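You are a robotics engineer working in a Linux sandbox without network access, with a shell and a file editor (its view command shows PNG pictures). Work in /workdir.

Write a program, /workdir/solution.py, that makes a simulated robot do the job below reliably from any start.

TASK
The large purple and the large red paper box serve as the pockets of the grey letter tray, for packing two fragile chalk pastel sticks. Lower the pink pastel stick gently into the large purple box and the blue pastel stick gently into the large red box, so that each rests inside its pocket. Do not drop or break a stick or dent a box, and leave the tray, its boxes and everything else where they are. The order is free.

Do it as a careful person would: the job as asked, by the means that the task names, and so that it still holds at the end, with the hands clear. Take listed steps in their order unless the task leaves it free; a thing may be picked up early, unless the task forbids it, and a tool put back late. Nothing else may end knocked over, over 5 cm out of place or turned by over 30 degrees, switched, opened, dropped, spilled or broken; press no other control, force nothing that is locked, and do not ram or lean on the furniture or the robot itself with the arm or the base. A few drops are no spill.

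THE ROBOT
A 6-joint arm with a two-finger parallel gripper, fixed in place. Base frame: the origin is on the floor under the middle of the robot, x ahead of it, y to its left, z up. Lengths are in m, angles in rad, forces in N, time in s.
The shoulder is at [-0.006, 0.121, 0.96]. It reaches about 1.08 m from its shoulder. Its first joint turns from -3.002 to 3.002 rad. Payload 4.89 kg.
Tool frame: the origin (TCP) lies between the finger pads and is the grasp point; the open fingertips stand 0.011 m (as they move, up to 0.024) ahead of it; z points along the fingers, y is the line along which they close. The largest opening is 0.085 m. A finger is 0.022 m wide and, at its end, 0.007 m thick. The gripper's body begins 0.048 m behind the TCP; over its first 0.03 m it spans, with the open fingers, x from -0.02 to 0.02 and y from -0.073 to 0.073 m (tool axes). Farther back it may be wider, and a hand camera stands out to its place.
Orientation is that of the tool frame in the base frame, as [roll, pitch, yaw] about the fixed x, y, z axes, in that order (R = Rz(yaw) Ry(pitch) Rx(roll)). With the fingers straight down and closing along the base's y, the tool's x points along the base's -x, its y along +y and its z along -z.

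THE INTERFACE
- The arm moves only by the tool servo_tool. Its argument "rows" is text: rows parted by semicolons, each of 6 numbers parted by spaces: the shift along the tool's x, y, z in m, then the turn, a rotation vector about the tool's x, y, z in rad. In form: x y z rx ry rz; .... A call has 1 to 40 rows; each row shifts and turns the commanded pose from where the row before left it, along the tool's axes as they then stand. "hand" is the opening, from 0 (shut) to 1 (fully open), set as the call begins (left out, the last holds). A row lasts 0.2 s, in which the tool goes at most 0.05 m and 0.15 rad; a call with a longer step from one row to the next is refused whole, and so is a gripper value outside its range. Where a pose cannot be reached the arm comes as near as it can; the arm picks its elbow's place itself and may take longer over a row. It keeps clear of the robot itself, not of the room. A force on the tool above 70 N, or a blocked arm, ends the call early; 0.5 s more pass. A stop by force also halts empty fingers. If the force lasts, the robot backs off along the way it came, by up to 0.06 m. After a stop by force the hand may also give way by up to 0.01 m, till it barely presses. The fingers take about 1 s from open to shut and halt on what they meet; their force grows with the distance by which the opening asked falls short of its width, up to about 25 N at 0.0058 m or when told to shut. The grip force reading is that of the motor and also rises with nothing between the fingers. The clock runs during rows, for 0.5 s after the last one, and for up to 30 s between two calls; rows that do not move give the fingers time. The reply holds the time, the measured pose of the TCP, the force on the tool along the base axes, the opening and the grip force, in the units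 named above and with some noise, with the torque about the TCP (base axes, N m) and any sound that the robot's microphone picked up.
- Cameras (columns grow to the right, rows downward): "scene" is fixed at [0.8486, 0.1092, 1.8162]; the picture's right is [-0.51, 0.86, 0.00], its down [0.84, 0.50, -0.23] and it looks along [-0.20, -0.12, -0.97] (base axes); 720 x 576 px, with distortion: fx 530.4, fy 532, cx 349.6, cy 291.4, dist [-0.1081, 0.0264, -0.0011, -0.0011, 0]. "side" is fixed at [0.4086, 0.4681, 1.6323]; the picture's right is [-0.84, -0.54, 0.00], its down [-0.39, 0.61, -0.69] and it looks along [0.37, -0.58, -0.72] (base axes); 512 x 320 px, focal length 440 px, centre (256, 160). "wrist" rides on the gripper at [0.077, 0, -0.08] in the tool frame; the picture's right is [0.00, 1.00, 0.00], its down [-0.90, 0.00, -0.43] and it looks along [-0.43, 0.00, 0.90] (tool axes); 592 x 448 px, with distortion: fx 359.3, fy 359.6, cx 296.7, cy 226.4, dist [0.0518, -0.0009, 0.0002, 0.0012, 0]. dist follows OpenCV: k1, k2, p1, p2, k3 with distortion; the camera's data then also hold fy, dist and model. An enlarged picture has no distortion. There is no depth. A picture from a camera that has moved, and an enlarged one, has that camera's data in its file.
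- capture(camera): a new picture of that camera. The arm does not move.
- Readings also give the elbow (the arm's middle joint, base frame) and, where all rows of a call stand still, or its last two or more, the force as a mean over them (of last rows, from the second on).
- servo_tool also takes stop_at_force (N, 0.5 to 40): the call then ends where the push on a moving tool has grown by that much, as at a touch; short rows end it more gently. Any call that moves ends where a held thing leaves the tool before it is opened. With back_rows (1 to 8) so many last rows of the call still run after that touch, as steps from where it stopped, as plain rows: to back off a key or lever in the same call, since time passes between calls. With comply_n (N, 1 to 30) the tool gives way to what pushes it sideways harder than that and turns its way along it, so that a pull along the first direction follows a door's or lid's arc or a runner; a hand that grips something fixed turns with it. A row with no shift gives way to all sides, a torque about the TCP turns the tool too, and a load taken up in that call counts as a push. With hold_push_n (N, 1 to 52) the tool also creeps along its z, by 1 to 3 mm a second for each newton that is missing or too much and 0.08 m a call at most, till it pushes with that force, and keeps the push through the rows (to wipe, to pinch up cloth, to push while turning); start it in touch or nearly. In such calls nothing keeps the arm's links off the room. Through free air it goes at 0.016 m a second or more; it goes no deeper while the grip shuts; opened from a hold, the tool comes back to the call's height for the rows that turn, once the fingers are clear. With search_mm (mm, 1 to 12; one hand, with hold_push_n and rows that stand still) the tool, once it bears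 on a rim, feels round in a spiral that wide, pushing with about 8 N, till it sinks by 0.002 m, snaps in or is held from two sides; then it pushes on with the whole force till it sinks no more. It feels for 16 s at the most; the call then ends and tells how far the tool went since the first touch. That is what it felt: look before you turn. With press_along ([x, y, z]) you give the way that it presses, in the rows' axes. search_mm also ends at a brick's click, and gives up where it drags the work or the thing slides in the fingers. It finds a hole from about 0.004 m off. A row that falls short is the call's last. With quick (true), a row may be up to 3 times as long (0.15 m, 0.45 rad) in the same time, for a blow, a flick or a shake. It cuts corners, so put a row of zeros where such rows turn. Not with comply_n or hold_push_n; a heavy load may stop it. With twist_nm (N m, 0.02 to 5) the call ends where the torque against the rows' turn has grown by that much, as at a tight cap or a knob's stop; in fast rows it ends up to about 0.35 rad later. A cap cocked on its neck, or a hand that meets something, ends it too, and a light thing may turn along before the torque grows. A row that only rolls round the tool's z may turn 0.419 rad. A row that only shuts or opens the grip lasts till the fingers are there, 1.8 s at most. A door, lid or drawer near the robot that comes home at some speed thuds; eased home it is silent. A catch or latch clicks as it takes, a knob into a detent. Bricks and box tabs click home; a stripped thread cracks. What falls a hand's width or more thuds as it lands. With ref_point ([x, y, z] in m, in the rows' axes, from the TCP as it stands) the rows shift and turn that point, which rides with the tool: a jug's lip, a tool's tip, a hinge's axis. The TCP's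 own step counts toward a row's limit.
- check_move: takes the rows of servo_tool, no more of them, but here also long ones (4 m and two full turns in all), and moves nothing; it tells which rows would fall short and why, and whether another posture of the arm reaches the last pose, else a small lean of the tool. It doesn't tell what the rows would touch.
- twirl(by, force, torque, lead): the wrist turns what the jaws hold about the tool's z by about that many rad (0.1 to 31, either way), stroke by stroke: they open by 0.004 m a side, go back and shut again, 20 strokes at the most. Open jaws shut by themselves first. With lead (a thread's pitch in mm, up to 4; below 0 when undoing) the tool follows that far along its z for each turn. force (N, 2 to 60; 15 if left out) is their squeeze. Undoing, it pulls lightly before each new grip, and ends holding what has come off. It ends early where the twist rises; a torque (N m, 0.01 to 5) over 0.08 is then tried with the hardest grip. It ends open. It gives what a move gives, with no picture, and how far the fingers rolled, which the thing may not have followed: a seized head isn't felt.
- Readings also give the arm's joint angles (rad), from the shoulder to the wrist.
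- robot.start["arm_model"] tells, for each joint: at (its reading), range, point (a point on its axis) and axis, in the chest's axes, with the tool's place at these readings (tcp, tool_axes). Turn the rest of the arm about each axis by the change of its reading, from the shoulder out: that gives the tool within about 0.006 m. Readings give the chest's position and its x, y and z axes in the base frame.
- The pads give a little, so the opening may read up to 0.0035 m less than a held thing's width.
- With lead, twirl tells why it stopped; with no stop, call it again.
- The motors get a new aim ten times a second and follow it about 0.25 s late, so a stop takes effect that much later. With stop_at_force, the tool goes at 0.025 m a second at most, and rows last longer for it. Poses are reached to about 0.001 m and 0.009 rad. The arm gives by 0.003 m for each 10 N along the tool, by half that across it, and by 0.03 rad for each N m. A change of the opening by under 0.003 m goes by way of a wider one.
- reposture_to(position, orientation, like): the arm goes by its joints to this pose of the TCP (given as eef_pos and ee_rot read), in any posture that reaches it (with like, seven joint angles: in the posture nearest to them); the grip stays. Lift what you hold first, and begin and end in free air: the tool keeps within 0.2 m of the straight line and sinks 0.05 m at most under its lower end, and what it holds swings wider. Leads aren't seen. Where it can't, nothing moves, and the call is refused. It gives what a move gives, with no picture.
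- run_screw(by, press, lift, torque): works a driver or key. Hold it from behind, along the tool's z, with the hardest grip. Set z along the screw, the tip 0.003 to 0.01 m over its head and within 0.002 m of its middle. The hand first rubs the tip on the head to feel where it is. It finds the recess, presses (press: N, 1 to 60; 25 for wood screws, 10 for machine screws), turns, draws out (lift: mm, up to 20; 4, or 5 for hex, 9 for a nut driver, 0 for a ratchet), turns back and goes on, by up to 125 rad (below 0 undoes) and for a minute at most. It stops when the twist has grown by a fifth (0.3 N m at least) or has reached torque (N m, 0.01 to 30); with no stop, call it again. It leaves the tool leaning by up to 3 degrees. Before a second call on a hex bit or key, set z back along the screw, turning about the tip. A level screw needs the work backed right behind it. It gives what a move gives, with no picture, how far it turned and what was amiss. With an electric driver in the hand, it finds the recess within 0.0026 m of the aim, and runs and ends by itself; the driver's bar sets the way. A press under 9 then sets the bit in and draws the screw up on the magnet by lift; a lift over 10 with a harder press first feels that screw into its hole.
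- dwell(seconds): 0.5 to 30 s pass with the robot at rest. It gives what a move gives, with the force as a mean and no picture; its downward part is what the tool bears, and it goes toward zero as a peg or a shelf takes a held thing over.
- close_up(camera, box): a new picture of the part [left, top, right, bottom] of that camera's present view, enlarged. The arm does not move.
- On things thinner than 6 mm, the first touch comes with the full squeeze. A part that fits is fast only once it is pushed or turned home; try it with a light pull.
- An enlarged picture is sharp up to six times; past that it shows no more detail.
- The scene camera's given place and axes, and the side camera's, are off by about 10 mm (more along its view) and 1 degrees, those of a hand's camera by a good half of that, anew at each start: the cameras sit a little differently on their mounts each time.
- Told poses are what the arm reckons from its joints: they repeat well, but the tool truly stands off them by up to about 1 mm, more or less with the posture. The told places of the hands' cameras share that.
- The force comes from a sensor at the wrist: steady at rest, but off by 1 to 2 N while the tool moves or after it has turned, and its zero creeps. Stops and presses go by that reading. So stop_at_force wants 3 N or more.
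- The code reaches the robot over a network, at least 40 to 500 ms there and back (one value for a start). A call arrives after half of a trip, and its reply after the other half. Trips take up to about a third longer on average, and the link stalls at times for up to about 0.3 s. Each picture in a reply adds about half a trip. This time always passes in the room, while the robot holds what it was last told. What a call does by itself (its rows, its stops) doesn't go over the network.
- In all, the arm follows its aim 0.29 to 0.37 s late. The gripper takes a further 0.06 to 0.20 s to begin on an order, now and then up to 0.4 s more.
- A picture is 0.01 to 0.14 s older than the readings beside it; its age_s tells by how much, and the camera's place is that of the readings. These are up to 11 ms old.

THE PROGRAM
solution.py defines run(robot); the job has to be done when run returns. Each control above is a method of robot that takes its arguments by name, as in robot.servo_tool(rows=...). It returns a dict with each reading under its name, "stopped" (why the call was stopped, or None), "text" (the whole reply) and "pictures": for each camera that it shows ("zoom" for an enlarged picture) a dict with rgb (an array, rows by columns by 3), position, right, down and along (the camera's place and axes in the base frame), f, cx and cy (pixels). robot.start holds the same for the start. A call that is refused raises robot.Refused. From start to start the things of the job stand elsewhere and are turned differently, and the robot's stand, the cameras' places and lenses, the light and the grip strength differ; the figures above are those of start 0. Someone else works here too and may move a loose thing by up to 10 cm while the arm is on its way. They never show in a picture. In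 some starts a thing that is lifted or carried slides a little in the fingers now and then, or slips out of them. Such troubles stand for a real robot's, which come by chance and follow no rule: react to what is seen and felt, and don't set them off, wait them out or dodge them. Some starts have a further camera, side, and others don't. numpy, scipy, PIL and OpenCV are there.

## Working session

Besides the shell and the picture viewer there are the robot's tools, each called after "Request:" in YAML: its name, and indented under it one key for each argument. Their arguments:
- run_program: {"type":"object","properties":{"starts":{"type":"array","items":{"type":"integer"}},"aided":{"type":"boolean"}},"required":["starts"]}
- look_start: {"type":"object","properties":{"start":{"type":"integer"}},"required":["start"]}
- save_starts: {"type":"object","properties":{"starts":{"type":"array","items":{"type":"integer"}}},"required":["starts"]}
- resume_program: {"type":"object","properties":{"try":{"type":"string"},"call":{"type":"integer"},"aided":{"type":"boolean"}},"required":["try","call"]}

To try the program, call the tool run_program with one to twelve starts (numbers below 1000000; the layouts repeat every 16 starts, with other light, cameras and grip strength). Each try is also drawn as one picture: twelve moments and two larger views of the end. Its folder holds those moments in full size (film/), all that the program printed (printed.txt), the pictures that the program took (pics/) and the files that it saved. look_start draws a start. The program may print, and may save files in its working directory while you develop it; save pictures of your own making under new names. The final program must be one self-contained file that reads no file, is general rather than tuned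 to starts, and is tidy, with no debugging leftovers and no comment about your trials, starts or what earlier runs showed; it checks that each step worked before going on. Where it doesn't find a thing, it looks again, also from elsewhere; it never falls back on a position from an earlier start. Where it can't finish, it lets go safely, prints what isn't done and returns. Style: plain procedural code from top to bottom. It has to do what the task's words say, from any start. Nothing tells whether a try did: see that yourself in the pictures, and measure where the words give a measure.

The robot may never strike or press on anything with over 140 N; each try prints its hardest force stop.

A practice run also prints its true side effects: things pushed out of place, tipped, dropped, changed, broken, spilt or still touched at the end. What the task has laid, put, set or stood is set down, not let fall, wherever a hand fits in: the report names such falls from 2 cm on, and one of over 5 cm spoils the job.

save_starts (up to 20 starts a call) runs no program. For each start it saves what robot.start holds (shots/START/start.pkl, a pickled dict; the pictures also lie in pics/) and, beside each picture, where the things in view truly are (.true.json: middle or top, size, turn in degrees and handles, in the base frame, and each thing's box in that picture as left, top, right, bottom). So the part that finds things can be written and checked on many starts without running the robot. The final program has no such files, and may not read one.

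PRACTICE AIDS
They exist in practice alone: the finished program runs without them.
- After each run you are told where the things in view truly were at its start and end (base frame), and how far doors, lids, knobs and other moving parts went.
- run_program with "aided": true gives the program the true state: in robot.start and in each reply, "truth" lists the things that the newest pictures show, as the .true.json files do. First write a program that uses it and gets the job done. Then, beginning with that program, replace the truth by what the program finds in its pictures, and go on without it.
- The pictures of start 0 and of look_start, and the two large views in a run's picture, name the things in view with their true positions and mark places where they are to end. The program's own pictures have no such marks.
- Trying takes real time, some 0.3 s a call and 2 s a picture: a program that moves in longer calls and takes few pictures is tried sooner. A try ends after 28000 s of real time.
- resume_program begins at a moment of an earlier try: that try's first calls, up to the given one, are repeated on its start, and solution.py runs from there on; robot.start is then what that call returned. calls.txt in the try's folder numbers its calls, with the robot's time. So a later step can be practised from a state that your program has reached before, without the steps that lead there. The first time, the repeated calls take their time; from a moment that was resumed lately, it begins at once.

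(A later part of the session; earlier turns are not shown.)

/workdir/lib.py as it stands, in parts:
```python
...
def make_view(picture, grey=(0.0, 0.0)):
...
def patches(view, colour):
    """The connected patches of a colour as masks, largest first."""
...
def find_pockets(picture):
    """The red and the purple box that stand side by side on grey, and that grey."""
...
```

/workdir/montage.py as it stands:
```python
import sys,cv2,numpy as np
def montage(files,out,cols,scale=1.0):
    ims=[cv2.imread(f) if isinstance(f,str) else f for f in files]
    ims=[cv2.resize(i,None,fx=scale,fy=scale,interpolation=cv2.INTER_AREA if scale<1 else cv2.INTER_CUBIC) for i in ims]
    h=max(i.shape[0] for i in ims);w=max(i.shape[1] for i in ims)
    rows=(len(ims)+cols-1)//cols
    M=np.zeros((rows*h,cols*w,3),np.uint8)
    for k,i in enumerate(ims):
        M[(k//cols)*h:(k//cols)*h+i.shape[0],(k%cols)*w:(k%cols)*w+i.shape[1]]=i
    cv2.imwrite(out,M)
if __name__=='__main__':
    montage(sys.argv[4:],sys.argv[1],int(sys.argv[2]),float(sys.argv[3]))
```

```bash
cd /workdir && ls && cat src/1_head.py && cat src/2_see.py
```

```text
aided1.py
col.py
ev.py
kin.py
lib.py
montage.py
pics
runs
shots
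solution.py
src
start0
t_dbg.py
t_pad.py
t_scene.py
t_wrist.py
view
"""Lower two chalk pastel sticks into the paper boxes of a letter tray.

A fixed camera finds the things roughly. The wrist camera, calibrated on the
boxes and on the finger pads, finds them exactly: each thing is a block of
known size whose outline is fitted to its patch of colour. A pose is a pair
(position, rotation matrix) in the base frame; a block is (pose, size).
"""
import itertools

import cv2
import numpy as np
from scipy.ndimage import map_coordinates
from scipy.optimize import least_squares
from scipy.spatial.transform import Rotation

# The things. The far pocket comes first, so no stick is carried over another.
POCKET = {"blue": "red", "pink": "purple"}
STICK = {"blue": np.array([0.052, 0.01, 0.01]), "pink": np.array([0.06, 0.01, 0.01])}
STICK_HALF = 0.005
BOX = np.array([0.074, 0.074, 0.0352])
CARD = 0.001
TRAY = np.array([0.345, 0.255, 0.065])
TRAY_FLOOR, TRAY_WALL, TRAY_LIP, TRAY_POST = 0.004, 0.005, 0.018, 0.032

# Colours as (log red/green, log blue/green) from the tray's grey, and their spread.
COLOUR = {"pink": (0.21, 0.095, 0.115), "blue": (-0.235, 0.155, 0.125),
          "purple": (0.28, 0.65, 0.36), "red": (1.3, -0.05, 0.62)}

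# The hand.
FULL_OPEN = 0.085
PAD = np.array([0.022, 0.007, 0.0375])
PAD_FACE = 0.0206  # width of a pad's black facing
APPROACH_OPEN, NARROW_OPEN = 0.023, 0.017
GRIP_OPEN = 0.0078  # about 2 mm under a stick's width: a full squeeze crushes chalk
TIP_GAP = 0.002  # how far the fingertips stay above what a stick lies on
MAX_TWIST = 2.7

UP = np.array([0.0, 0.0, 1.0])
DOWN = np.diag([-1.0, 1.0, -1.0])
CORNERS = np.array(list(itertools.product((-0.5, 0.5), repeat=3)))


# ---------------------------------------------------------------- geometry

def turn(vector):
    return Rotation.from_rotvec(vector).as_matrix()


def wrap(angle, period=2 * np.pi):
    return (angle + period / 2) % period - period / 2


def bearing(vector):
    return np.arctan2(vector[1], vector[0])


def compose(a, b):
    return a[0] + a[1] @ b[0], a[1] @ b[1]


def invert(pose):
    return -pose[1].T @ pose[0], pose[1].T


def shifted(pose, shift):
    return pose[0] + shift, pose[1]


def lying(x, y, z, yaw, tilt=0.0):
    return np.array([x, y, z]), turn([0, 0, yaw]) @ turn([0, tilt, 0])


def corners(block):
    (position, rotation), size = block
    return position + (CORNERS * size) @ rotation.T


def part(pose, middle, size):
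    """A block given along the axes of a pose."""
    return shifted(pose, pose[1] @ np.array(middle, float)), np.array(size, float)


def tip_ahead(opening):
    """How far the fingertips, which swing on a link, stand ahead of the TCP."""
    return np.sqrt(0.0575 ** 2 - (opening / 2 - 0.0057) ** 2) - 0.0329


def finger_blocks(tool, opening):
    """The two pads, then their backs and the links above them."""
    tip, blocks = tip_ahead(opening), []
    for width, inner, outer, low, high in ((PAD[0], 0, PAD[1], 0, PAD[2]),
                                           (0.016, 0.004, 0.016, 0.005, 0.04),
                                           (0.028, 0, 0.033, 0.039, 0.056),
                                           (0.04, 0, 0.045, 0.056, 0.072)):
        for side in (-1, 1):
            middle = [0, side * (opening + inner + outer) / 2, tip - (low + high) / 2]
            blocks.append(part(tool, middle, [width, outer - inner, high - low]))
    return blocks


# ---------------------------------------------------------------- pictures

def make_view(picture, grey=(0.0, 0.0)):
    rgb = np.asarray(picture["rgb"], np.float32)
    log = np.log(cv2.GaussianBlur(rgb, (0, 0), 0.8) + 8)
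    axes = np.column_stack([picture["right"], picture["down"], picture["along"]])
    return {"rgb": rgb,
            "hue": log[..., ::2] - log[..., 1:2] - np.float32(grey),
            "lens": np.array([[picture["f"], 0, picture["cx"] - 0.5],
                              [0, picture.get("fy", picture["f"]), picture["cy"] - 0.5],
                              [0, 0, 1]]),
            "dist": np.array(picture.get("dist", np.zeros(5)), float),
            "pose": (np.array(picture["position"], float), Rotation.from_matrix(axes).as_matrix()),
            "hidden": np.zeros(rgb.shape[:2], bool)}


def straighten(view, pixels):
    """Pixels as points of the ideal picture plane at distance 1."""
    if not len(pixels):
        return np.zeros((0, 2))
    pixels = np.asarray(pixels, float).reshape(-1, 1, 2)
    return cv2.undistortPoints(pixels, view["lens"], view["dist"])[:, 0]


def on_level(view, points, z):
    """Where the rays through points of the ideal picture plane reach height z."""
    position, rotation = view["pose"]
    rays = np.column_stack([points, np.ones(len(points))]) @ rotation.T
    return position + rays * (z - position[2]) / np.minimum(rays[:, 2:], -1e-3)


def outline(camera, block):
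    """A block's convex outline on the ideal picture plane."""
    local = (corners(block) - camera[0]) @ camera[1]
    points = local[:, :2] / np.maximum(local[:, 2:], 0.01)
    return points[cv2.convexHull(np.float32(points), returnPoints=False)[:, 0]]


def off_outline(camera, block, points):
    """How far points of the ideal picture plane lie outside a block's outline."""
    polygon = outline(camera, block)
    sides = np.roll(polygon, -1, axis=0) - polygon
    normals = sides[:, ::-1] * [1, -1] / (np.linalg.norm(sides, axis=1)[:, None] + 1e-12)
    return (points @ normals.T - (polygon * normals).sum(1)).max(1)


def silhouette(view, blocks):
    mask = np.zeros(view["hidden"].shape, np.uint8)
    for block in blocks:
        polygon = np.clip(outline(view["pose"], block), -2, 2)
        rays = np.column_stack([polygon, np.ones(len(polygon))])
        pixels = cv2.projectPoints(rays, np.zeros(3), np.zeros(3), view["lens"], view["dist"])[0]
        cv2.fillPoly(mask, [np.int32(np.round(pixels * 16))], 1, shift=4)
    return mask > 0


def grown(mask, by):
    return cv2.dilate(np.uint8(mask), np.ones((2 * by + 1, 2 * by + 1), np.uint8)) > 0


def patches(view, colour):
    """The connected patches of a colour as masks, largest first."""
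    a, b, spread = COLOUR[colour]
    mask = np.hypot(view["hue"][..., 0] - a, view["hue"][..., 1] - b) < spread
    mask = cv2.morphologyEx(np.uint8(mask), cv2.MORPH_OPEN,
                            cv2.getStructuringElement(cv2.MORPH_CROSS, (3, 3)))
    _, labels, stats, _ = cv2.connectedComponentsWithStats(mask)
    order = 1 + np.argsort(-stats[1:, cv2.CC_STAT_AREA])[:25]
    return [labels == i for i in order if stats[i, cv2.CC_STAT_AREA] >= 25]


def patch_points(view, patch):
    return straighten(view, np.argwhere(patch)[:, ::-1])


def hue_around(view, patch):
    return np.median(view["hue"][grown(patch, 12) & ~grown(patch, 4)], axis=0)


def rim(view, patch, facing=None):
    """A patch's free edge, to a fraction of a pixel, on the ideal picture plane."""
    chains = cv2.findContours(np.uint8(patch), cv2.RETR_EXTERNAL, cv2.CHAIN_APPROX_NONE)[0]
    pixels = np.concatenate([np.zeros((0, 1, 2), int), *chains])[:, 0]
    u, v = pixels.T
    down, right = np.gradient(cv2.GaussianBlur(np.float32(patch), (0, 0), 1.5))
    normals = -np.column_stack([right[v, u], down[v, u]])
    normals /= np.linalg.norm(normals, axis=1)[:, None] + 1e-9
    rows, columns = patch.shape
    keep = ~view["hidden"][v, u] & (u > 3) & (v > 3) & (u < columns - 4) & (v < rows - 4)
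    if facing is not None:
        keep &= normals @ facing > 0.7
    pixels, normals = pixels[keep], normals[keep]
    steps = np.arange(-1.75, 3.3, 0.5)
    across = pixels[:, None] + normals[:, None] * steps[:, None]
    profile = np.stack([map_coordinates(view["rgb"][..., c], [across[..., 1], across[..., 0]],
                                        order=1) for c in range(3)], axis=-1)
    weight = (np.diff(profile, axis=1) ** 2).sum(-1) ** 2 + 1e-6
    offset = weight @ (steps[1:] - 0.25) / weight.sum(1)
    return straighten(view, pixels + normals * offset[:, None])


def fit(misses, guess, spread):
    """The values near the guess that make the misses (in pixels) smallest."""
    guess, spread = np.array(guess, float), np.array(spread, float)

    def residuals(x, soft):
        miss = misses(guess + x * spread)
        return np.concatenate([0.4 * miss / (1 + (miss / soft) ** 2) ** 0.35, x])

    x = np.zeros(len(guess))
    for soft in (8.0, 1.0):
        x = least_squares(residuals, x, args=(soft,), method="lm", max_nfev=40 * len(x)).x
    return guess + x * spread


def likeness(view, patch, block):
    """The overlap, 0 to 1, of a patch with what would be seen of a block."""
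    drawn, free = silhouette(view, [block]), ~view["hidden"]
    return (drawn & patch & free).sum() / max(((drawn | patch) & free).sum(), 30)


# ---------------------------------------------------------------- finding things

def box_block(x, y, yaw, foot):
    return lying(x, y, foot + BOX[2] / 2, yaw), BOX


def rough_place(view, patch, z):
    """Middle, direction, length and width of a patch laid on height z."""
    points = on_level(view, patch_points(view, patch), z)[:, :2]
    (x, y), (length, width), angle = cv2.minAreaRect(np.float32(points))
    if length < width:
        length, width, angle = width, length, angle + 90
    return x, y, np.radians(angle), length, width


def fit_box(view, patch, foot, foot_spread):
    edge, focal = rim(view, patch), view["lens"][0, 0]
    x, y, yaw, _, _ = rough_place(view, patch, foot + BOX[2] / 2)
    values = fit(lambda v: focal * off_outline(view["pose"], box_block(*v), edge),
                 [x, y, yaw, foot], [0.1, 0.1, 1.0, foot_spread])
    return box_block(*values)


def find_pockets(picture):
    """The red and the purple box that stand side by side on grey, and that grey."""
    raw = make_view(picture)
    for red in patches(raw, "red")[:5]:
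        grey = hue_around(raw, red)
        if np.linalg.norm(grey) > 0.35 or red.sum() < 250:
            continue
        view = make_view(picture, grey)
        ray = view["pose"][1] @ np.append(patch_points(view, red).mean(0), 1)
        depth = 1.12 * BOX[0] * view["lens"][0, 0] / np.sqrt(red.sum())
        red_box = fit_box(view, red, view["pose"][0][2] + depth * ray[2] - BOX[2] / 2, 0.2)
        if likeness(view, red, red_box) < 0.8:
            continue
        for purple in patches(view, "purple")[:5]:
            if np.linalg.norm(hue_around(view, purple)) > 0.07:
                continue
            purple_box = fit_box(view, purple, red_box[0][0][2] - BOX[2] / 2, 0.01)
            apart = np.linalg.norm(purple_box[0][0] - red_box[0][0])
            if likeness(view, purple, purple_box) > 0.8 and apart < TRAY[0] - BOX[0]:
                return {"red": red_box[0], "purple": purple_box[0]}, grey
    return None, None


def patch_of(view, colour, block, margin):
    """All of a colour that shows where a block is expected."""
    region = grown(silhouette(view, [block]), margin)
    found = [p for p in patches(view, colour) if (p & region).sum() > 0.5 * p.sum()]
    return np.any([np.zeros_like(region), *found], axis=0)


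def find_box(view, colour, before):
    """A box's pose in a wrist view, or None."""
    foot = before[0][2] - BOX[2] / 2
    for patch in [patch_of(view, colour, (before, BOX), 15)] + patches(view, colour)[:2]:
        if len(rim(view, patch)) > 150:
            block = fit_box(view, patch, foot, 1e-4)
            if likeness(view, patch, block) > 0.75:
                return block[0]
    return None


def find_stick(view, colour, floor_at):
    """The pose of a stick that lies about, or None. floor_at gives the height under a point."""
    size, camera, focal = STICK[colour], view["pose"], view["lens"][0, 0]
    best, best_score = None, 0.0
    for patch in patches(view, colour):
        z = floor_at(camera[0]) + STICK_HALF
        z = floor_at(rough_place(view, patch, z)) + STICK_HALF
        x, y, yaw, length, width = rough_place(view, patch, z)
        edge = rim(view, patch)
        if not (0.6 < length / size[0] < 1.7 and 0.004 < width < 0.026 and len(edge) > 20):
            continue

        def misses(values):
            return focal * off_outline(camera, (lying(*values), size), edge)

        values = fit(misses, [x, y, z, yaw, 0], [0.02, 0.02, 1e-5, 0.5, 1e-4])
        pixel = np.linalg.norm(values[:3] - camera[0]) / focal
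        if pixel < 0.001:
            raised = fit(misses, values, [0.02, 0.02, 0.01, 0.5, 0.2])
            if (raised[2] > z + 0.003
                    and np.abs(misses(raised)).mean() < 0.6 * np.abs(misses(values)).mean() - 0.1):
                values = raised
        tint = np.percentile(np.linalg.norm(view["hue"][patch] - COLOUR[colour][:2], axis=1), 15)
        score = likeness(view, patch, (lying(*values), size))
        if score > 0.75 - 140 * pixel and tint < 0.09 and score - 3 * tint > best_score:
            best, best_score = lying(*values), score - 3 * tint
    return best


def find_held_stick(view, colour, expected):
    """The pose in the tool frame of a stick between the pads, or None."""
    size, focal = STICK[colour], view["lens"][0, 0]
    camera = compose(invert(view["tool"]), view["pose"])
    reach = part(view["tool"], [0, 0, expected[0][2]], [1.6 * size[0], size[1], 0.025])
    patch = patch_of(view, colour, reach, 6)
    edge = rim(view, patch)
    if len(edge) < 30:
        return None

    def held(values):
        x, y, z, pitch = values
        return expected[0] + [x, y, z], turn([0, pitch, 0]) @ expected[1]

    pose = held(fit(lambda v: focal * off_outline(camera, (held(v), size), edge),
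                    np.zeros(4), [0.005, 0.0005, 0.002, 0.06]))
    return pose if likeness(view, patch, (compose(view["tool"], pose), size)) > 0.7 else None


def pad_edges(views):
    """The end and the far edge of each wide open pad's black face.

    Each is given as two of its points in the tool frame and its points in the picture.
    """
    view = dict(views[0], rgb=np.max([v["rgb"] for v in views], axis=0))
    view["hidden"] = np.zeros_like(view["hidden"])
    light = cv2.GaussianBlur(view["rgb"].mean(-1), (0, 0), 1.0)
    edges = []
    for pad, side in zip(finger_blocks(view["tool"], FULL_OPEN), (-1, 1)):
        region = grown(silhouette(view, [pad]), 50)
        black = light < 1.35 * np.percentile(light[region], 15) + 10
        labels = cv2.connectedComponents(np.uint8(grown(~grown(~black, 2), 2)))[1]
        finger = np.isin(labels, 1 + np.flatnonzero(np.bincount(labels[region])[1:] > 1500))
        filled = np.maximum.accumulate((finger & region)[:, ::side], axis=1)[:, ::side]
        points = rim(view, filled, facing=[-side, 0])
        below_top = points[:, 1] - points[:, 1].min(initial=1.0)
        corner = np.array([-PAD_FACE / 2, side * FULL_OPEN / 2, tip_ahead(FULL_OPEN)])
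        edges.append(([corner, corner + [0.02, 0, 0]], points[np.abs(below_top - 0.05) < 0.035]))
        edges.append(([corner, corner - [0, 0, 0.02]], points[np.abs(below_top - 0.22) < 0.06]))
    return edges


def off_line(camera, ends, points):
    """How far points of the ideal picture plane lie from a line in space."""
    line = np.cross(*((np.array(ends) - camera[0]) @ camera[1]))
    return (points @ line[:2] + line[2]) / np.linalg.norm(line[:2])


def calibrate(views):
    """The wrist camera's true pose on the hand and the boxes' poses, or None twice."""
    useful = [view for view in views if view["boxes"]]
    if len(useful) < 3:
        return None, None
    mount = compose(invert(useful[0]["tool"]), useful[0]["pose"])
    focal, boxes = useful[0]["lens"][0, 0], useful[0]["boxes"]
    pads = pad_edges(views)
    sights = [(view["tool"], colour, rim(view, patch_of(view, colour, (pose, BOX), 5))[::3])
              for view in useful for colour, pose in view["boxes"].items()]

    def unpack(v):
        return ((mount[0] + v[:3], turn(v[3:6]) @ mount[1]),
                {"red": box_block(*v[6:9], v[12]), "purple": box_block(*v[9:12], v[12])})

    def groups(values):
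        camera, blocks = unpack(values)
        return ([focal * off_line(camera, ends, points) for ends, points in pads]
                + [focal * off_outline(compose(tool, camera), blocks[colour], points)
                   for tool, colour, points in sights])

    guess = [0] * 6
    for colour in ("red", "purple"):
        guess += [*boxes[colour][0][:2], bearing(boxes[colour][1][:, 0])]
    values = fit(lambda v: np.concatenate(groups(v)), guess + [boxes["red"][0][2] - BOX[2] / 2],
                 [0.006] * 3 + [0.012] * 3 + [0.03, 0.03, 0.3] * 2 + [0.03])
    if any(len(miss) < 10 or np.median(np.abs(miss)) > 1.5 for miss in groups(values)):
        return None, None
    camera, blocks = unpack(values)
    return camera, {colour: block[0] for colour, block in blocks.items()}
```

```bash
cd /workdir && cat aided1.py && cat t_wrist.py && cat t_scene.py && ls runs | head -80
```

```text
import pickle
import numpy as np
from scipy.spatial.transform import Rotation as Rot
np.set_printoptions(precision=4,suppress=True,linewidth=200)
LOG=[]
S={'T':{}}
DOWN=np.diag([-1.,1,-1])
def note(tag,r):
    S['r']=r if 'eef_pos' in r else S['r']
    r['truth']=[t for t in r.get('truth',[]) if 'stick' in t['name'] or 'large' in t['name'] or 'tray' in t['name']]
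    for t in r['truth']: S['T'][t['name']]=t
    LOG.append((tag,r))
    if r.get('stopped'): print(tag,r['clock'],r['eef_pos'],r['stopped'])
    return r
def meas(): return np.array(S['r']['eef_pos']),Rot.from_euler('xyz',S['r']['ee_rot']).as_matrix()
def down(yaw,pitch=0): return Rot.from_euler('z',yaw).as_matrix()@DOWN@Rot.from_euler('y',pitch).as_matrix()
def stretch(p,R):
    W=p-0.242*R[:,2]-[0.06,0,0.96]
    q=np.arctan2(W[1],W[0])-np.arcsin(0.134/np.hypot(*W[:2]))
    n=np.array([-np.sin(q),np.cos(q),0]);a=np.cross(R[:,2],n);a/=np.linalg.norm(a)
    return np.linalg.norm(W-0.1*a-0.134*n)
def go(robot,p,R,tag,step=0.04,**kw):
    p0,R0=S['cmd']
    w=Rot.from_matrix(R0.T@R).as_rotvec()
    n=int(min(38,max(1,np.ceil(np.linalg.norm(p-p0)/step),np.ceil(np.linalg.norm(w)/0.12))))
    rows=[]
    for i in range(n):
        Ri=R0@Rot.from_rotvec(w*i/n).as_matrix()
        rows.append(np.r_[Ri.T@(p-p0)/n,w/n])
    rows+= [np.zeros(6)]*2
    r=note(tag,robot.servo_tool(rows='; '.join(' '.join('%.6f'%v for v in r) for r in rows),**kw))
    r['aim']=(p,R)
    S['cmd']=meas() if r['stopped'] else (p,R)
    return r
def hand(robot,w,n=3):
    return note('hand %.4f'%w,robot.servo_tool(rows='; '.join(['0 0 0 0 0 0']*n),hand=w/0.085))
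def cap(robot,tag,c='wrist'): return note('cap '+tag,robot.capture(camera=c))
def pull(p,R):
    p=np.array(p)
    while stretch(p,R)>0.80: p[:2]-=0.005*p[:2]/np.linalg.norm(p[:2])
    return p
def run(robot):
    note('start',robot.start);S['cmd']=meas()
    T=S['T']
    try:
      m=(np.array(T['purple large paper box']['centre'])+T['red large paper box']['centre'])/2
      br=np.arctan2(m[1],m[0])
      for dy,h,w in ((0,0.22,0.085),(0.9,0.15,0.085),(-0.9,0.15,0.022)):
          R=down(br+dy)
          go(robot,pull(m+[0,0,h]+R[:,0]*(h-0.13)*0.45,R),R,'cal',hand=w/.085);cap(robot,'cal')
      for sn,bn in (('pink pastel stick','purple large paper box'),('blue pastel stick','red large paper box')):
       for att in range(4):
        st=T[sn];bx=T[bn]
        c=np.array(st['centre']);br=np.arctan2(c[1],c[0]);y=(np.radians(st['yaw'])-br+np.pi/2)%np.pi-np.pi/2+br
        for ph in np.arange(0,-0.6,-0.03):
            R=down(y,ph)
            g=c+[0,0,-0.003+0.011*abs(np.sin(ph))]-R[:,2]*0.0247
            if max(stretch(g,R),stretch(g+[0,0,0.07],R))<0.81: break
        print(sn,'pitch',ph,c,st['yaw'])
        go(robot,pull(g+[0,0,0.13],R),R,'over',hand=.022/.085);cap(robot,'over')
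        go(robot,g+[0,0,0.05],R,'over2')
        go(robot,g+[0,0,0.016],R,'over3',step=0.01);cap(robot,'near')
        if np.linalg.norm(np.array(T[sn]['centre'])-c)>0.003:
            print('MOVED',T[sn]);go(robot,g+[0,0,0.07],R,'up');continue
        go(robot,g,R,'grasp',step=0.002)
        r=hand(robot,0.008);print('grip',r['grip_width'],r['finger_force'])
        if go(robot,g+[0,0,0.02],R,'lift',step=0.005)['stopped']: cap(robot,'lost');continue
        if go(robot,g+[0,0,0.078],R,'lift',step=0.01)['stopped']: cap(robot,'lost');continue
        cap(robot,'held')
        b=np.array(T[bn]['centre']);yb=np.radians(T[bn]['yaw'])+np.pi/4
        yb=y+(yb-y+np.pi/4)%(np.pi/2)-np.pi/4
        R=down(yb,ph)
        def aim(z):
            p0,R0=meas();o=R0.T@(np.array(T[sn]['centre'])-p0)
            return np.r_[T[bn]['centre'][:2],z]-R@o
        if go(robot,aim(0.833),R,'carry',step=0.02)['stopped']: cap(robot,'lost');continue
        cap(robot,'box')
        if go(robot,aim(0.803),R,'low',step=0.01)['stopped']: cap(robot,'lost');continue
        if go(robot,aim(0.764),R,'low',step=0.005)['stopped']: print('lost in box')
        else: go(robot,aim(0.7595),R,'low',step=0.001)
        hand(robot,0.017)
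        go(robot,S['cmd'][0]+[0,0,0.10],R,'up',step=0.01);cap(robot,'done')
        break
    finally:
        pickle.dump(LOG,open('log.pkl','wb'))
import pickle,json,time,sys,glob
from lib import *
import lib
from montage import montage
np.set_printoptions(precision=1,suppress=True,linewidth=200)
def meas(r): return np.array(r['eef_pos']),Rotation.from_euler('xyz',r['ee_rot']).as_matrix()
ims=[];R={}
for d in sorted(glob.glob('runs/003_start*')):
    L=pickle.load(open(d+'/log.pkl','rb'));C=[];T={}
    for t,r in L:
        if 'eef_pos' in r: now=r
        T=dict(T,**{x['name'].split()[0]:x for x in r['truth']})
        if t.startswith('cap') or t=='start': C.append((t,r['pictures']['wrist'],now,T))
    M=np.array([compose(invert(meas(n)),make_view(p)['pose'])[0] for t,p,n,T in C])*1e3
    V=[]
    for t,p,n,T in C[1:4]+C[:1]:
        b,g=find_pockets(p) if t!='start' else ({},g)
        if b is None: print('nobox');continue
        v=make_view(p,g);v['tool']=meas(n);v['boxes']=b
        v['hidden']=grown(silhouette(v,finger_blocks(v['tool'],n['grip_width'])),35);V.append(v)
    t0=time.time();lib.pad_edges=lambda V:pad_edges(V[:2]+V[3:]);mount,boxes=calibrate(V)
    if mount is None: print(d,'FAIL');continue
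    print(d[-7:],'%.1f'%(time.time()-t0),mount[0]*1e3,[(boxes[c][0]-T[c]['centre'])*1e3 for c in boxes])
    floor=boxes['red'][0][2]-.018-.004
    col='pink'
    for t,p,n,T in C[4:]:
        v=make_view(p,g);v['tool']=meas(n);v['pose']=compose(v['tool'],mount)
        v['hidden']=grown(silhouette(v,finger_blocks(v['tool'],n['grip_width'])),4)
        tc=np.array(T[col]['centre'])
        if t in('cap over','cap near','cap done'):
            s=find_stick(v,col,lambda p:floor+(0.005 if t=='cap done' else 0))
            if s is None: print('  none',t,col,np.linalg.norm(tc[:2]-v['tool'][0][:2]))
            else: R.setdefault(t,[]).append(np.r_[(s[0]-tc)*1e3,np.degrees([wrap(bearing(s[1][:,0])-np.radians(T[col]['yaw']),np.pi),s[1][2,0]])])
        else:
            tr=compose(invert(v['tool']),lying(*tc,np.radians(T[col]['yaw'])))
            ex=(np.array([0,0,0.02]),turn([0,np.arctan(-tr[1][2,0]/tr[1][0,0]),0]))
            s=find_held_stick(v,col,ex)
            if s is None: print('  none',t,col)
            else:
                R.setdefault(t,[]).append(np.r_[(s[0]-tr[0])*1e3,np.degrees(s[1][2,0]-ex[1][2,0])])
                v['hidden']|=grown(silhouette(v,[(compose(v['tool'],s),STICK[col])]),4)
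        if t in('cap box','cap done'):
            b=find_box(v,POCKET[col],boxes[POCKET[col]])
            if b is None: print('  nobox',t,col)
            else: R.setdefault(t+' B',[]).append((b[0]-T[POCKET[col]]['centre'])*1e3)
        if t=='cap done': col='blue'
for k,v in R.items(): print(k,len(v),np.mean(v,0),np.std(v,0),np.abs(v).max(0))

import pickle,json,time,sys,glob
from lib import *
np.set_printoptions(precision=1,suppress=True,linewidth=200)
for cam in sys.argv[1:]:
  E=[];t0=time.time()
  for i in sorted(int(d[6:]) for d in glob.glob('shots/*')):
    s=pickle.load(open(f'shots/{i}/start.pkl','rb'))
    if cam not in s['pictures']: continue
    pic=s['pictures'][cam]
    T={t['name'].split()[0]:t for t in json.load(open(f'shots/{i%16}/pics/000_scene.true.json'))['things'][:4]}
    b,g=find_pockets(pic)
    if b is None: print(cam,i,'no boxes');continue
    v=make_view(pic,g)
    sh=np.mean([np.array(T[c]['centre'])-b[c][0] for c in b],0)
    v['pose']=shifted(v['pose'],sh)
    e=list(sh*1e3)
    for c in STICK:
        p=find_stick(v,c,lambda p:0.75)
        if p is None: print(cam,i,c,'none');e+=[0,0];continue
        d=np.linalg.norm(p[0]-T[c]['centre'])*1e3;a=np.degrees(wrap(bearing(p[1][:,0])-np.radians(T[c]['yaw']),np.pi))
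        if d>30: print(cam,i,c,'wrong',p[0]*1e3,d)
        e+=[d,a]
    E.append(e)
  print(cam,time.time()-t0);print(np.percentile(E,[0,5,50,95,100],axis=0))
002_start0
003_start1
003_start10
003_start11
003_start13
003_start15
003_start2
003_start3
003_start4
003_start5
003_start6
003_start7
003_start8
007_start7
007_start8
008_start10
008_start11
008_start7
009_start10
009_start11
009_start7
010_start10
010_start13
010_start7
```

View /workdir/start0/pics/000_scene.png

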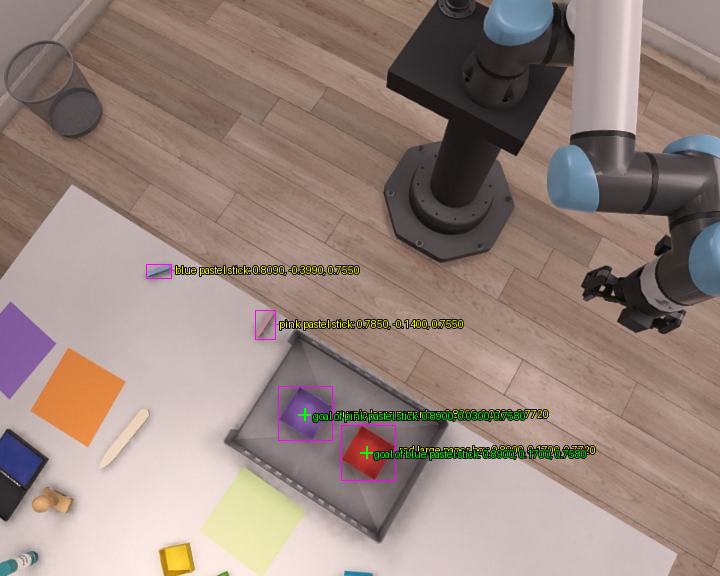

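```bash
cd /workdir && cat montage.py && python -c "
import json
for t in json.load(open('shots/0/pics/000_scene.true.json'))['things']: print(t)
" && cat > t_done.py <<'E'
import pickle,glob
from lib import *
ims=[]
for d in sorted(glob.glob('runs/003_start*')):
    L=pickle.load(open(d+'/log.pkl','rb'))
    cal=[r for t,r in L if t=='cap cal'][0]
    b,g=find_pockets(cal['pictures']['wrist'])
    r=[r for t,r in L if t=='cap done'][-1]
    v=make_view(r['pictures']['wrist'],g)
    im=np.uint8(v['rgb']).copy()
    for p in patches(v,'blue'):
        cs=cv2.findContours(np.uint8(p),cv2.RETR_EXTERNAL,cv2.CHAIN_APPROX_NONE)[0]
        cv2.drawContours(im,cs,-1,(0,255,0),1)
    ims.append(im[60:330,150:440])
im=np.vstack([np.hstack(ims[i:i+4]) for i in (0,4,8)])
cv2.imwrite('view/done_blue.png',im[...,::-1])
E
python t_done.py
```

```text
import sys,cv2,numpy as np
def montage(files,out,cols,scale=1.0):
    ims=[cv2.imread(f) if isinstance(f,str) else f for f in files]
    ims=[cv2.resize(i,None,fx=scale,fy=scale,interpolation=cv2.INTER_AREA if scale<1 else cv2.INTER_CUBIC) for i in ims]
    h=max(i.shape[0] for i in ims);w=max(i.shape[1] for i in ims)
    rows=(len(ims)+cols-1)//cols
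    M=np.zeros((rows*h,cols*w,3),np.uint8)
    for k,i in enumerate(ims):
        M[(k//cols)*h:(k//cols)*h+i.shape[0],(k%cols)*w:(k%cols)*w+i.shape[1]]=i
    cv2.imwrite(out,M)
if __name__=='__main__':
    montage(sys.argv[4:],sys.argv[1],int(sys.argv[2]),float(sys.argv[3]))
{'name': 'pink pastel stick', 'centre': [0.785, -0.14, 0.755], 'size': [0.06, 0.01, 0.01], 'yaw': 0.0, 'tilt': 0, 'foot_top_z': [0.75, 0.76], 'box': [255, 310, 275, 339]}
{'name': 'purple large paper box', 'centre': [0.89, 0.03, 0.772], 'size': [0.074, 0.075, 0.036], 'yaw': -90.0, 'tilt': 0, 'foot_top_z': [0.754, 0.79], 'box': [278, 386, 332, 440]}
{'name': 'blue pastel stick', 'centre': [0.809, -0.399, 0.755], 'size': [0.052, 0.01, 0.01], 'yaw': 142.0, 'tilt': 0, 'foot_top_z': [0.75, 0.76], 'box': [146, 264, 171, 278]}
{'name': 'red large paper box', 'centre': [0.89, 0.17, 0.772], 'size': [0.075, 0.074, 0.036], 'yaw': -90.0, 'tilt': 0, 'foot_top_z': [0.754, 0.79], 'box': [341, 425, 395, 480]}
```

View /workdir/view/done_blue.png

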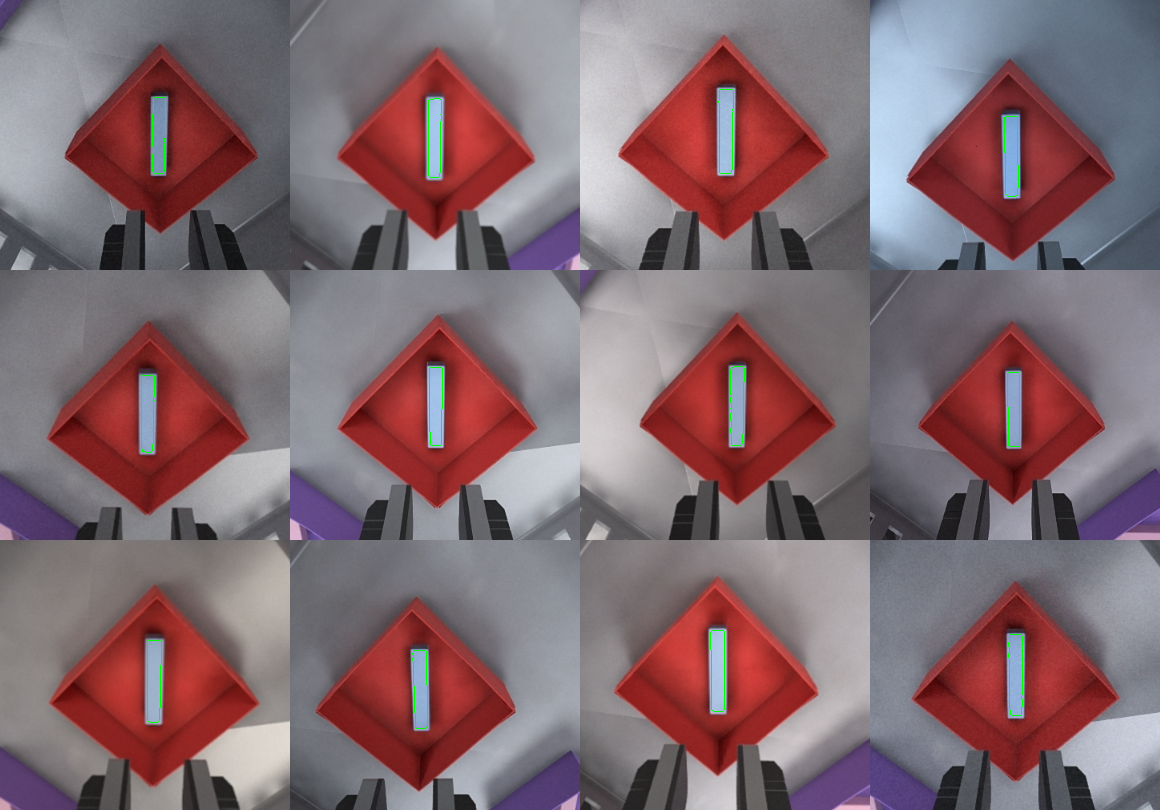

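```bash
cd /workdir && cat kin.py | head -60; python - <<'E'
import pickle,numpy as np
np.set_printoptions(precision=4,suppress=True,linewidth=200)
s=pickle.load(open('shots/0/start.pkl','rb'))
print({k:v for k,v in s.items() if k!='pictures'})
A=[]
for i in range(80):
    s=pickle.load(open(f'shots/{i}/start.pkl','rb'))
    j=s['arm_model']
    J=j['joints'] if 'joints' in j else None
    A.append(np.r_[s['chest position'],J[0]['point'],s['eef_pos'],s['ee_rot'][2]])
A=np.array(A);print(A.min(0),A.max(0));print(A[:16])
E
```

```text
import pickle,numpy as np,json
from scipy.spatial.transform import Rotation as Rot
np.set_printoptions(precision=4,suppress=True,linewidth=200)
s=pickle.load(open('shots/0/start.pkl','rb'))
m=s['arm_model']
P=np.array(m['point']);A=np.array(m['axis'])
for i in range(6): print(i,np.linalg.norm(P[i+1]-P[i]), (P[i+1]-P[i])@A[1])
print(np.linalg.norm(np.array(m['tcp'])-P[6]))
for i in range(16):
    t=json.load(open(f'shots/{i}/pics/000_scene.true.json'))['things']
    print(i,[(x['name'][:4],round(float(np.hypot(x['centre'][0]-.06,x['centre'][1])),3)) for x in t[:4]])
{'stopped': None, 'text': 'clock: 0.0\neef_pos: [0.4886, 0.3851, 1.0065]\nee_rot: [-3.142, 0.0, 3.14]\ncontact_force: [0.0, 0.0, 0.0]\nwrist_torque: [0.0, 0.0, 0.0]\ngrip_width: 0.0852\nfinger_force: 0.0\njoint angles: [0.497, 0.211, 0.0, 1.689, 1.901, 1.571, 0.497]\nelbow: [0.1351, 0.049, 1.375]\nchest position: [-0.0, 0.0001, 0.96]\nchest axes: [[1.0, -0.0002, 0.0], [0.0002, 1.0, 0.0], [0.0, 0.0, 1.0]]', 'clock': 0.0, 'eef_pos': [0.4886, 0.3851, 1.0065], 'ee_rot': [-3.142, 0.0, 3.14], 'contact_force': [0.0, 0.0, 0.0], 'wrist_torque': [0.0, 0.0, 0.0], 'grip_width': 0.0852, 'finger_force': 0.0, 'joint angles': [0.497, 0.211, 0.0, 1.689, 1.901, 1.571, 0.497], 'elbow': [0.1351, 0.049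, 1.375], 'chest position': [-0.0, 0.0001, 0.96], 'chest axes': [[1.0, -0.0002, 0.0], [0.0002, 1.0, 0.0], [0.0, 0.0, 1.0]], 'arm_model': {'at': [0.49724, 0.21188, 0.0, 1.68896, 1.90136, 1.5701, 0.49812], 'range': [[-2.96706, 2.96706], [-1.65806, 1.95477], [0.0, 0.0], [0.03491, 2.86234], [-1.15192, 4.76475], [-2.96706, 2.96706], [-3.05433, 3.05433]], 'point': [[0.06, 0.0, 0.0], [-0.0058, 0.1213, 0.0], [-0.0058, 0.1213, 0.0], [0.1352, 0.0488, 0.4155], [0.4611, 0.2257, 0.2884], [0.4005, 0.3373, 0.2884], [0.4884, 0.3851, 0.1885]], 'axis': [[0.0, 0.0, 1.0], [-0.4771, 0.8789, 0.0], [0.0, 0.0, 0.0], [-0.4771, 0.8789, 0.0], [0.4771, -0.8789, 0.0], [-0.8789, -0.4771, -0.0005], [0.0002, 0.0008, -1.0]], 'slides': [False, False, False, False, False, False, False], 'tcp': [0.4885, 0.3852, 0.0465], 'tool_axes': [[-1.0, 0.0008, -0.0002], [0.0008, 1.0, 0.0008], [0.0002, 0.0008, -1.0]]}}Traceback (most recent call last):
  File "<stdin>", line 10, in <module>
TypeError: 'NoneType' object is not subscriptable
```

```bash
cd /workdir && python - <<'E'
import pickle,numpy as np,json
np.set_printoptions(precision=3,suppress=True,linewidth=200)
A=[]
for i in range(80):
    s=pickle.load(open(f'shots/{i}/start.pkl','rb'))
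    j=s['arm_model']
    A.append(np.r_[s['chest position'],j['point'][0],s['eef_pos'],s['ee_rot'][2],s['joint angles'][-1]])
A=np.array(A);print(A.min(0),A.max(0))
for i in range(16):
    t=json.load(open(f'shots/{i}/pics/000_scene.true.json'))['things']
    print(i,A[i,6:9],[(x['name'][:4],x['centre'][:2],x['yaw']) for x in t[:4]])
E
python montage.py view/scenes.png 4 0.5 $(for i in $(seq 0 15); do echo shots/$i/pics/000_scene.png; done)
```

```text
[-0.    -0.     0.96   0.06   0.     0.    -0.069 -0.424  1.004 -3.142 -1.122] [0.    0.    0.96  0.06  0.    0.    0.641 0.607 1.112 3.142 1.56 ]
0 [0.489 0.385 1.006] [('pink', [0.785, -0.14], 0.0), ('purp', [0.89, 0.03], -90.0), ('blue', [0.809, -0.399], 142.0), ('red ', [0.89, 0.17], -90.0)]
1 [ 0.523 -0.25   1.028] [('pink', [0.889, -0.241], -121.0), ('purp', [0.94, 0.03], -90.0), ('blue', [0.959, -0.154], 37.0), ('red ', [0.94, 0.17], -90.0)]
2 [0.483 0.243 1.045] [('pink', [0.835, -0.38], -63.0), ('purp', [0.84, -0.02], -90.0), ('blue', [0.852, -0.449], 166.0), ('red ', [0.84, 0.12], -90.0)]
3 [0.541 0.166 1.102] [('pink', [0.885, -0.227], 45.0), ('purp', [0.64, -0.02], -90.0), ('blue', [0.778, -0.187], -172.0), ('red ', [0.64, 0.12], -90.0)]
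4 [0.418 0.213 1.074] [('pink', [0.863, -0.407], -30.0), ('purp', [0.89, -0.02], -90.0), ('blue', [0.79, -0.285], -98.0), ('red ', [0.89, 0.12], -90.0)]
5 [0.529 0.113 1.076] [('pink', [0.929, -0.249], 150.0), ('purp', [0.89, 0.03], -90.0), ('blue', [0.815, -0.154], 141.0), ('red ', [0.89, 0.17], -90.0)]
6 [0.514 0.167 1.09 ] [('pink', [0.706, 0.576], -124.0), ('purp', [0.396, 0.58], -45.0), ('blue', [0.618, 0.472], 130.0), ('red ', [0.297, 0.679], -45.0)]
7 [0.395 0.228 1.112] [('pink', [0.86, -0.244], -58.0), ('purp', [0.94, -0.02], -90.0), ('blue', [0.851, -0.313], 88.0), ('red ', [0.94, 0.12], -90.0)]
8 [0.462 0.369 1.063] [('pink', [0.754, 0.508], 168.0), ('purp', [0.467, 0.509], -45.0), ('blue', [0.737, 0.438], 0.0), ('red ', [0.368, 0.608], -45.0)]
9 [0.432 0.263 1.034] [('pink', [0.901, -0.353], -68.0), ('purp', [0.89, 0.08], -90.0), ('blue', [0.879, -0.242], -58.0), ('red ', [0.89, 0.22], -90.0)]
10 [ 0.432 -0.424  1.049] [('pink', [0.98, -0.218], 40.0), ('purp', [0.89, 0.03], -90.0), ('blue', [0.817, -0.186], -94.0), ('red ', [0.89, 0.17], -90.0)]
11 [0.464 0.206 1.107] [('pink', [1.014, -0.066], -151.0), ('purp', [0.84, 0.08], -90.0), ('blue', [0.831, -0.152], -127.0), ('red ', [0.84, 0.22], -90.0)]
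12 [0.364 0.292 1.004] [('pink', [0.92, -0.297], 10.0), ('purp', [0.89, 0.03], -90.0), ('blue', [0.798, -0.339], -30.0), ('red ', [0.89, 0.17], -90.0)]
13 [0.607 0.161 1.018] [('pink', [0.711, -0.225], 87.0), ('purp', [0.84, 0.03], -90.0), ('blue', [0.851, -0.213], -174.0), ('red ', [0.84, 0.17], -90.0)]
14 [0.52  0.208 1.104] [('pink', [0.675, 0.585], 163.0), ('purp', [0.467, 0.509], -45.0), ('blue', [0.761, 0.488], 42.0), ('red ', [0.368, 0.608], -45.0)]
15 [0.518 0.04  1.087] [('pink', [0.819, -0.298], -45.0), ('purp', [0.94, -0.02], -90.0), ('blue', [0.93, -0.307], 121.0), ('red ', [0.94, 0.12], -90.0)]
```

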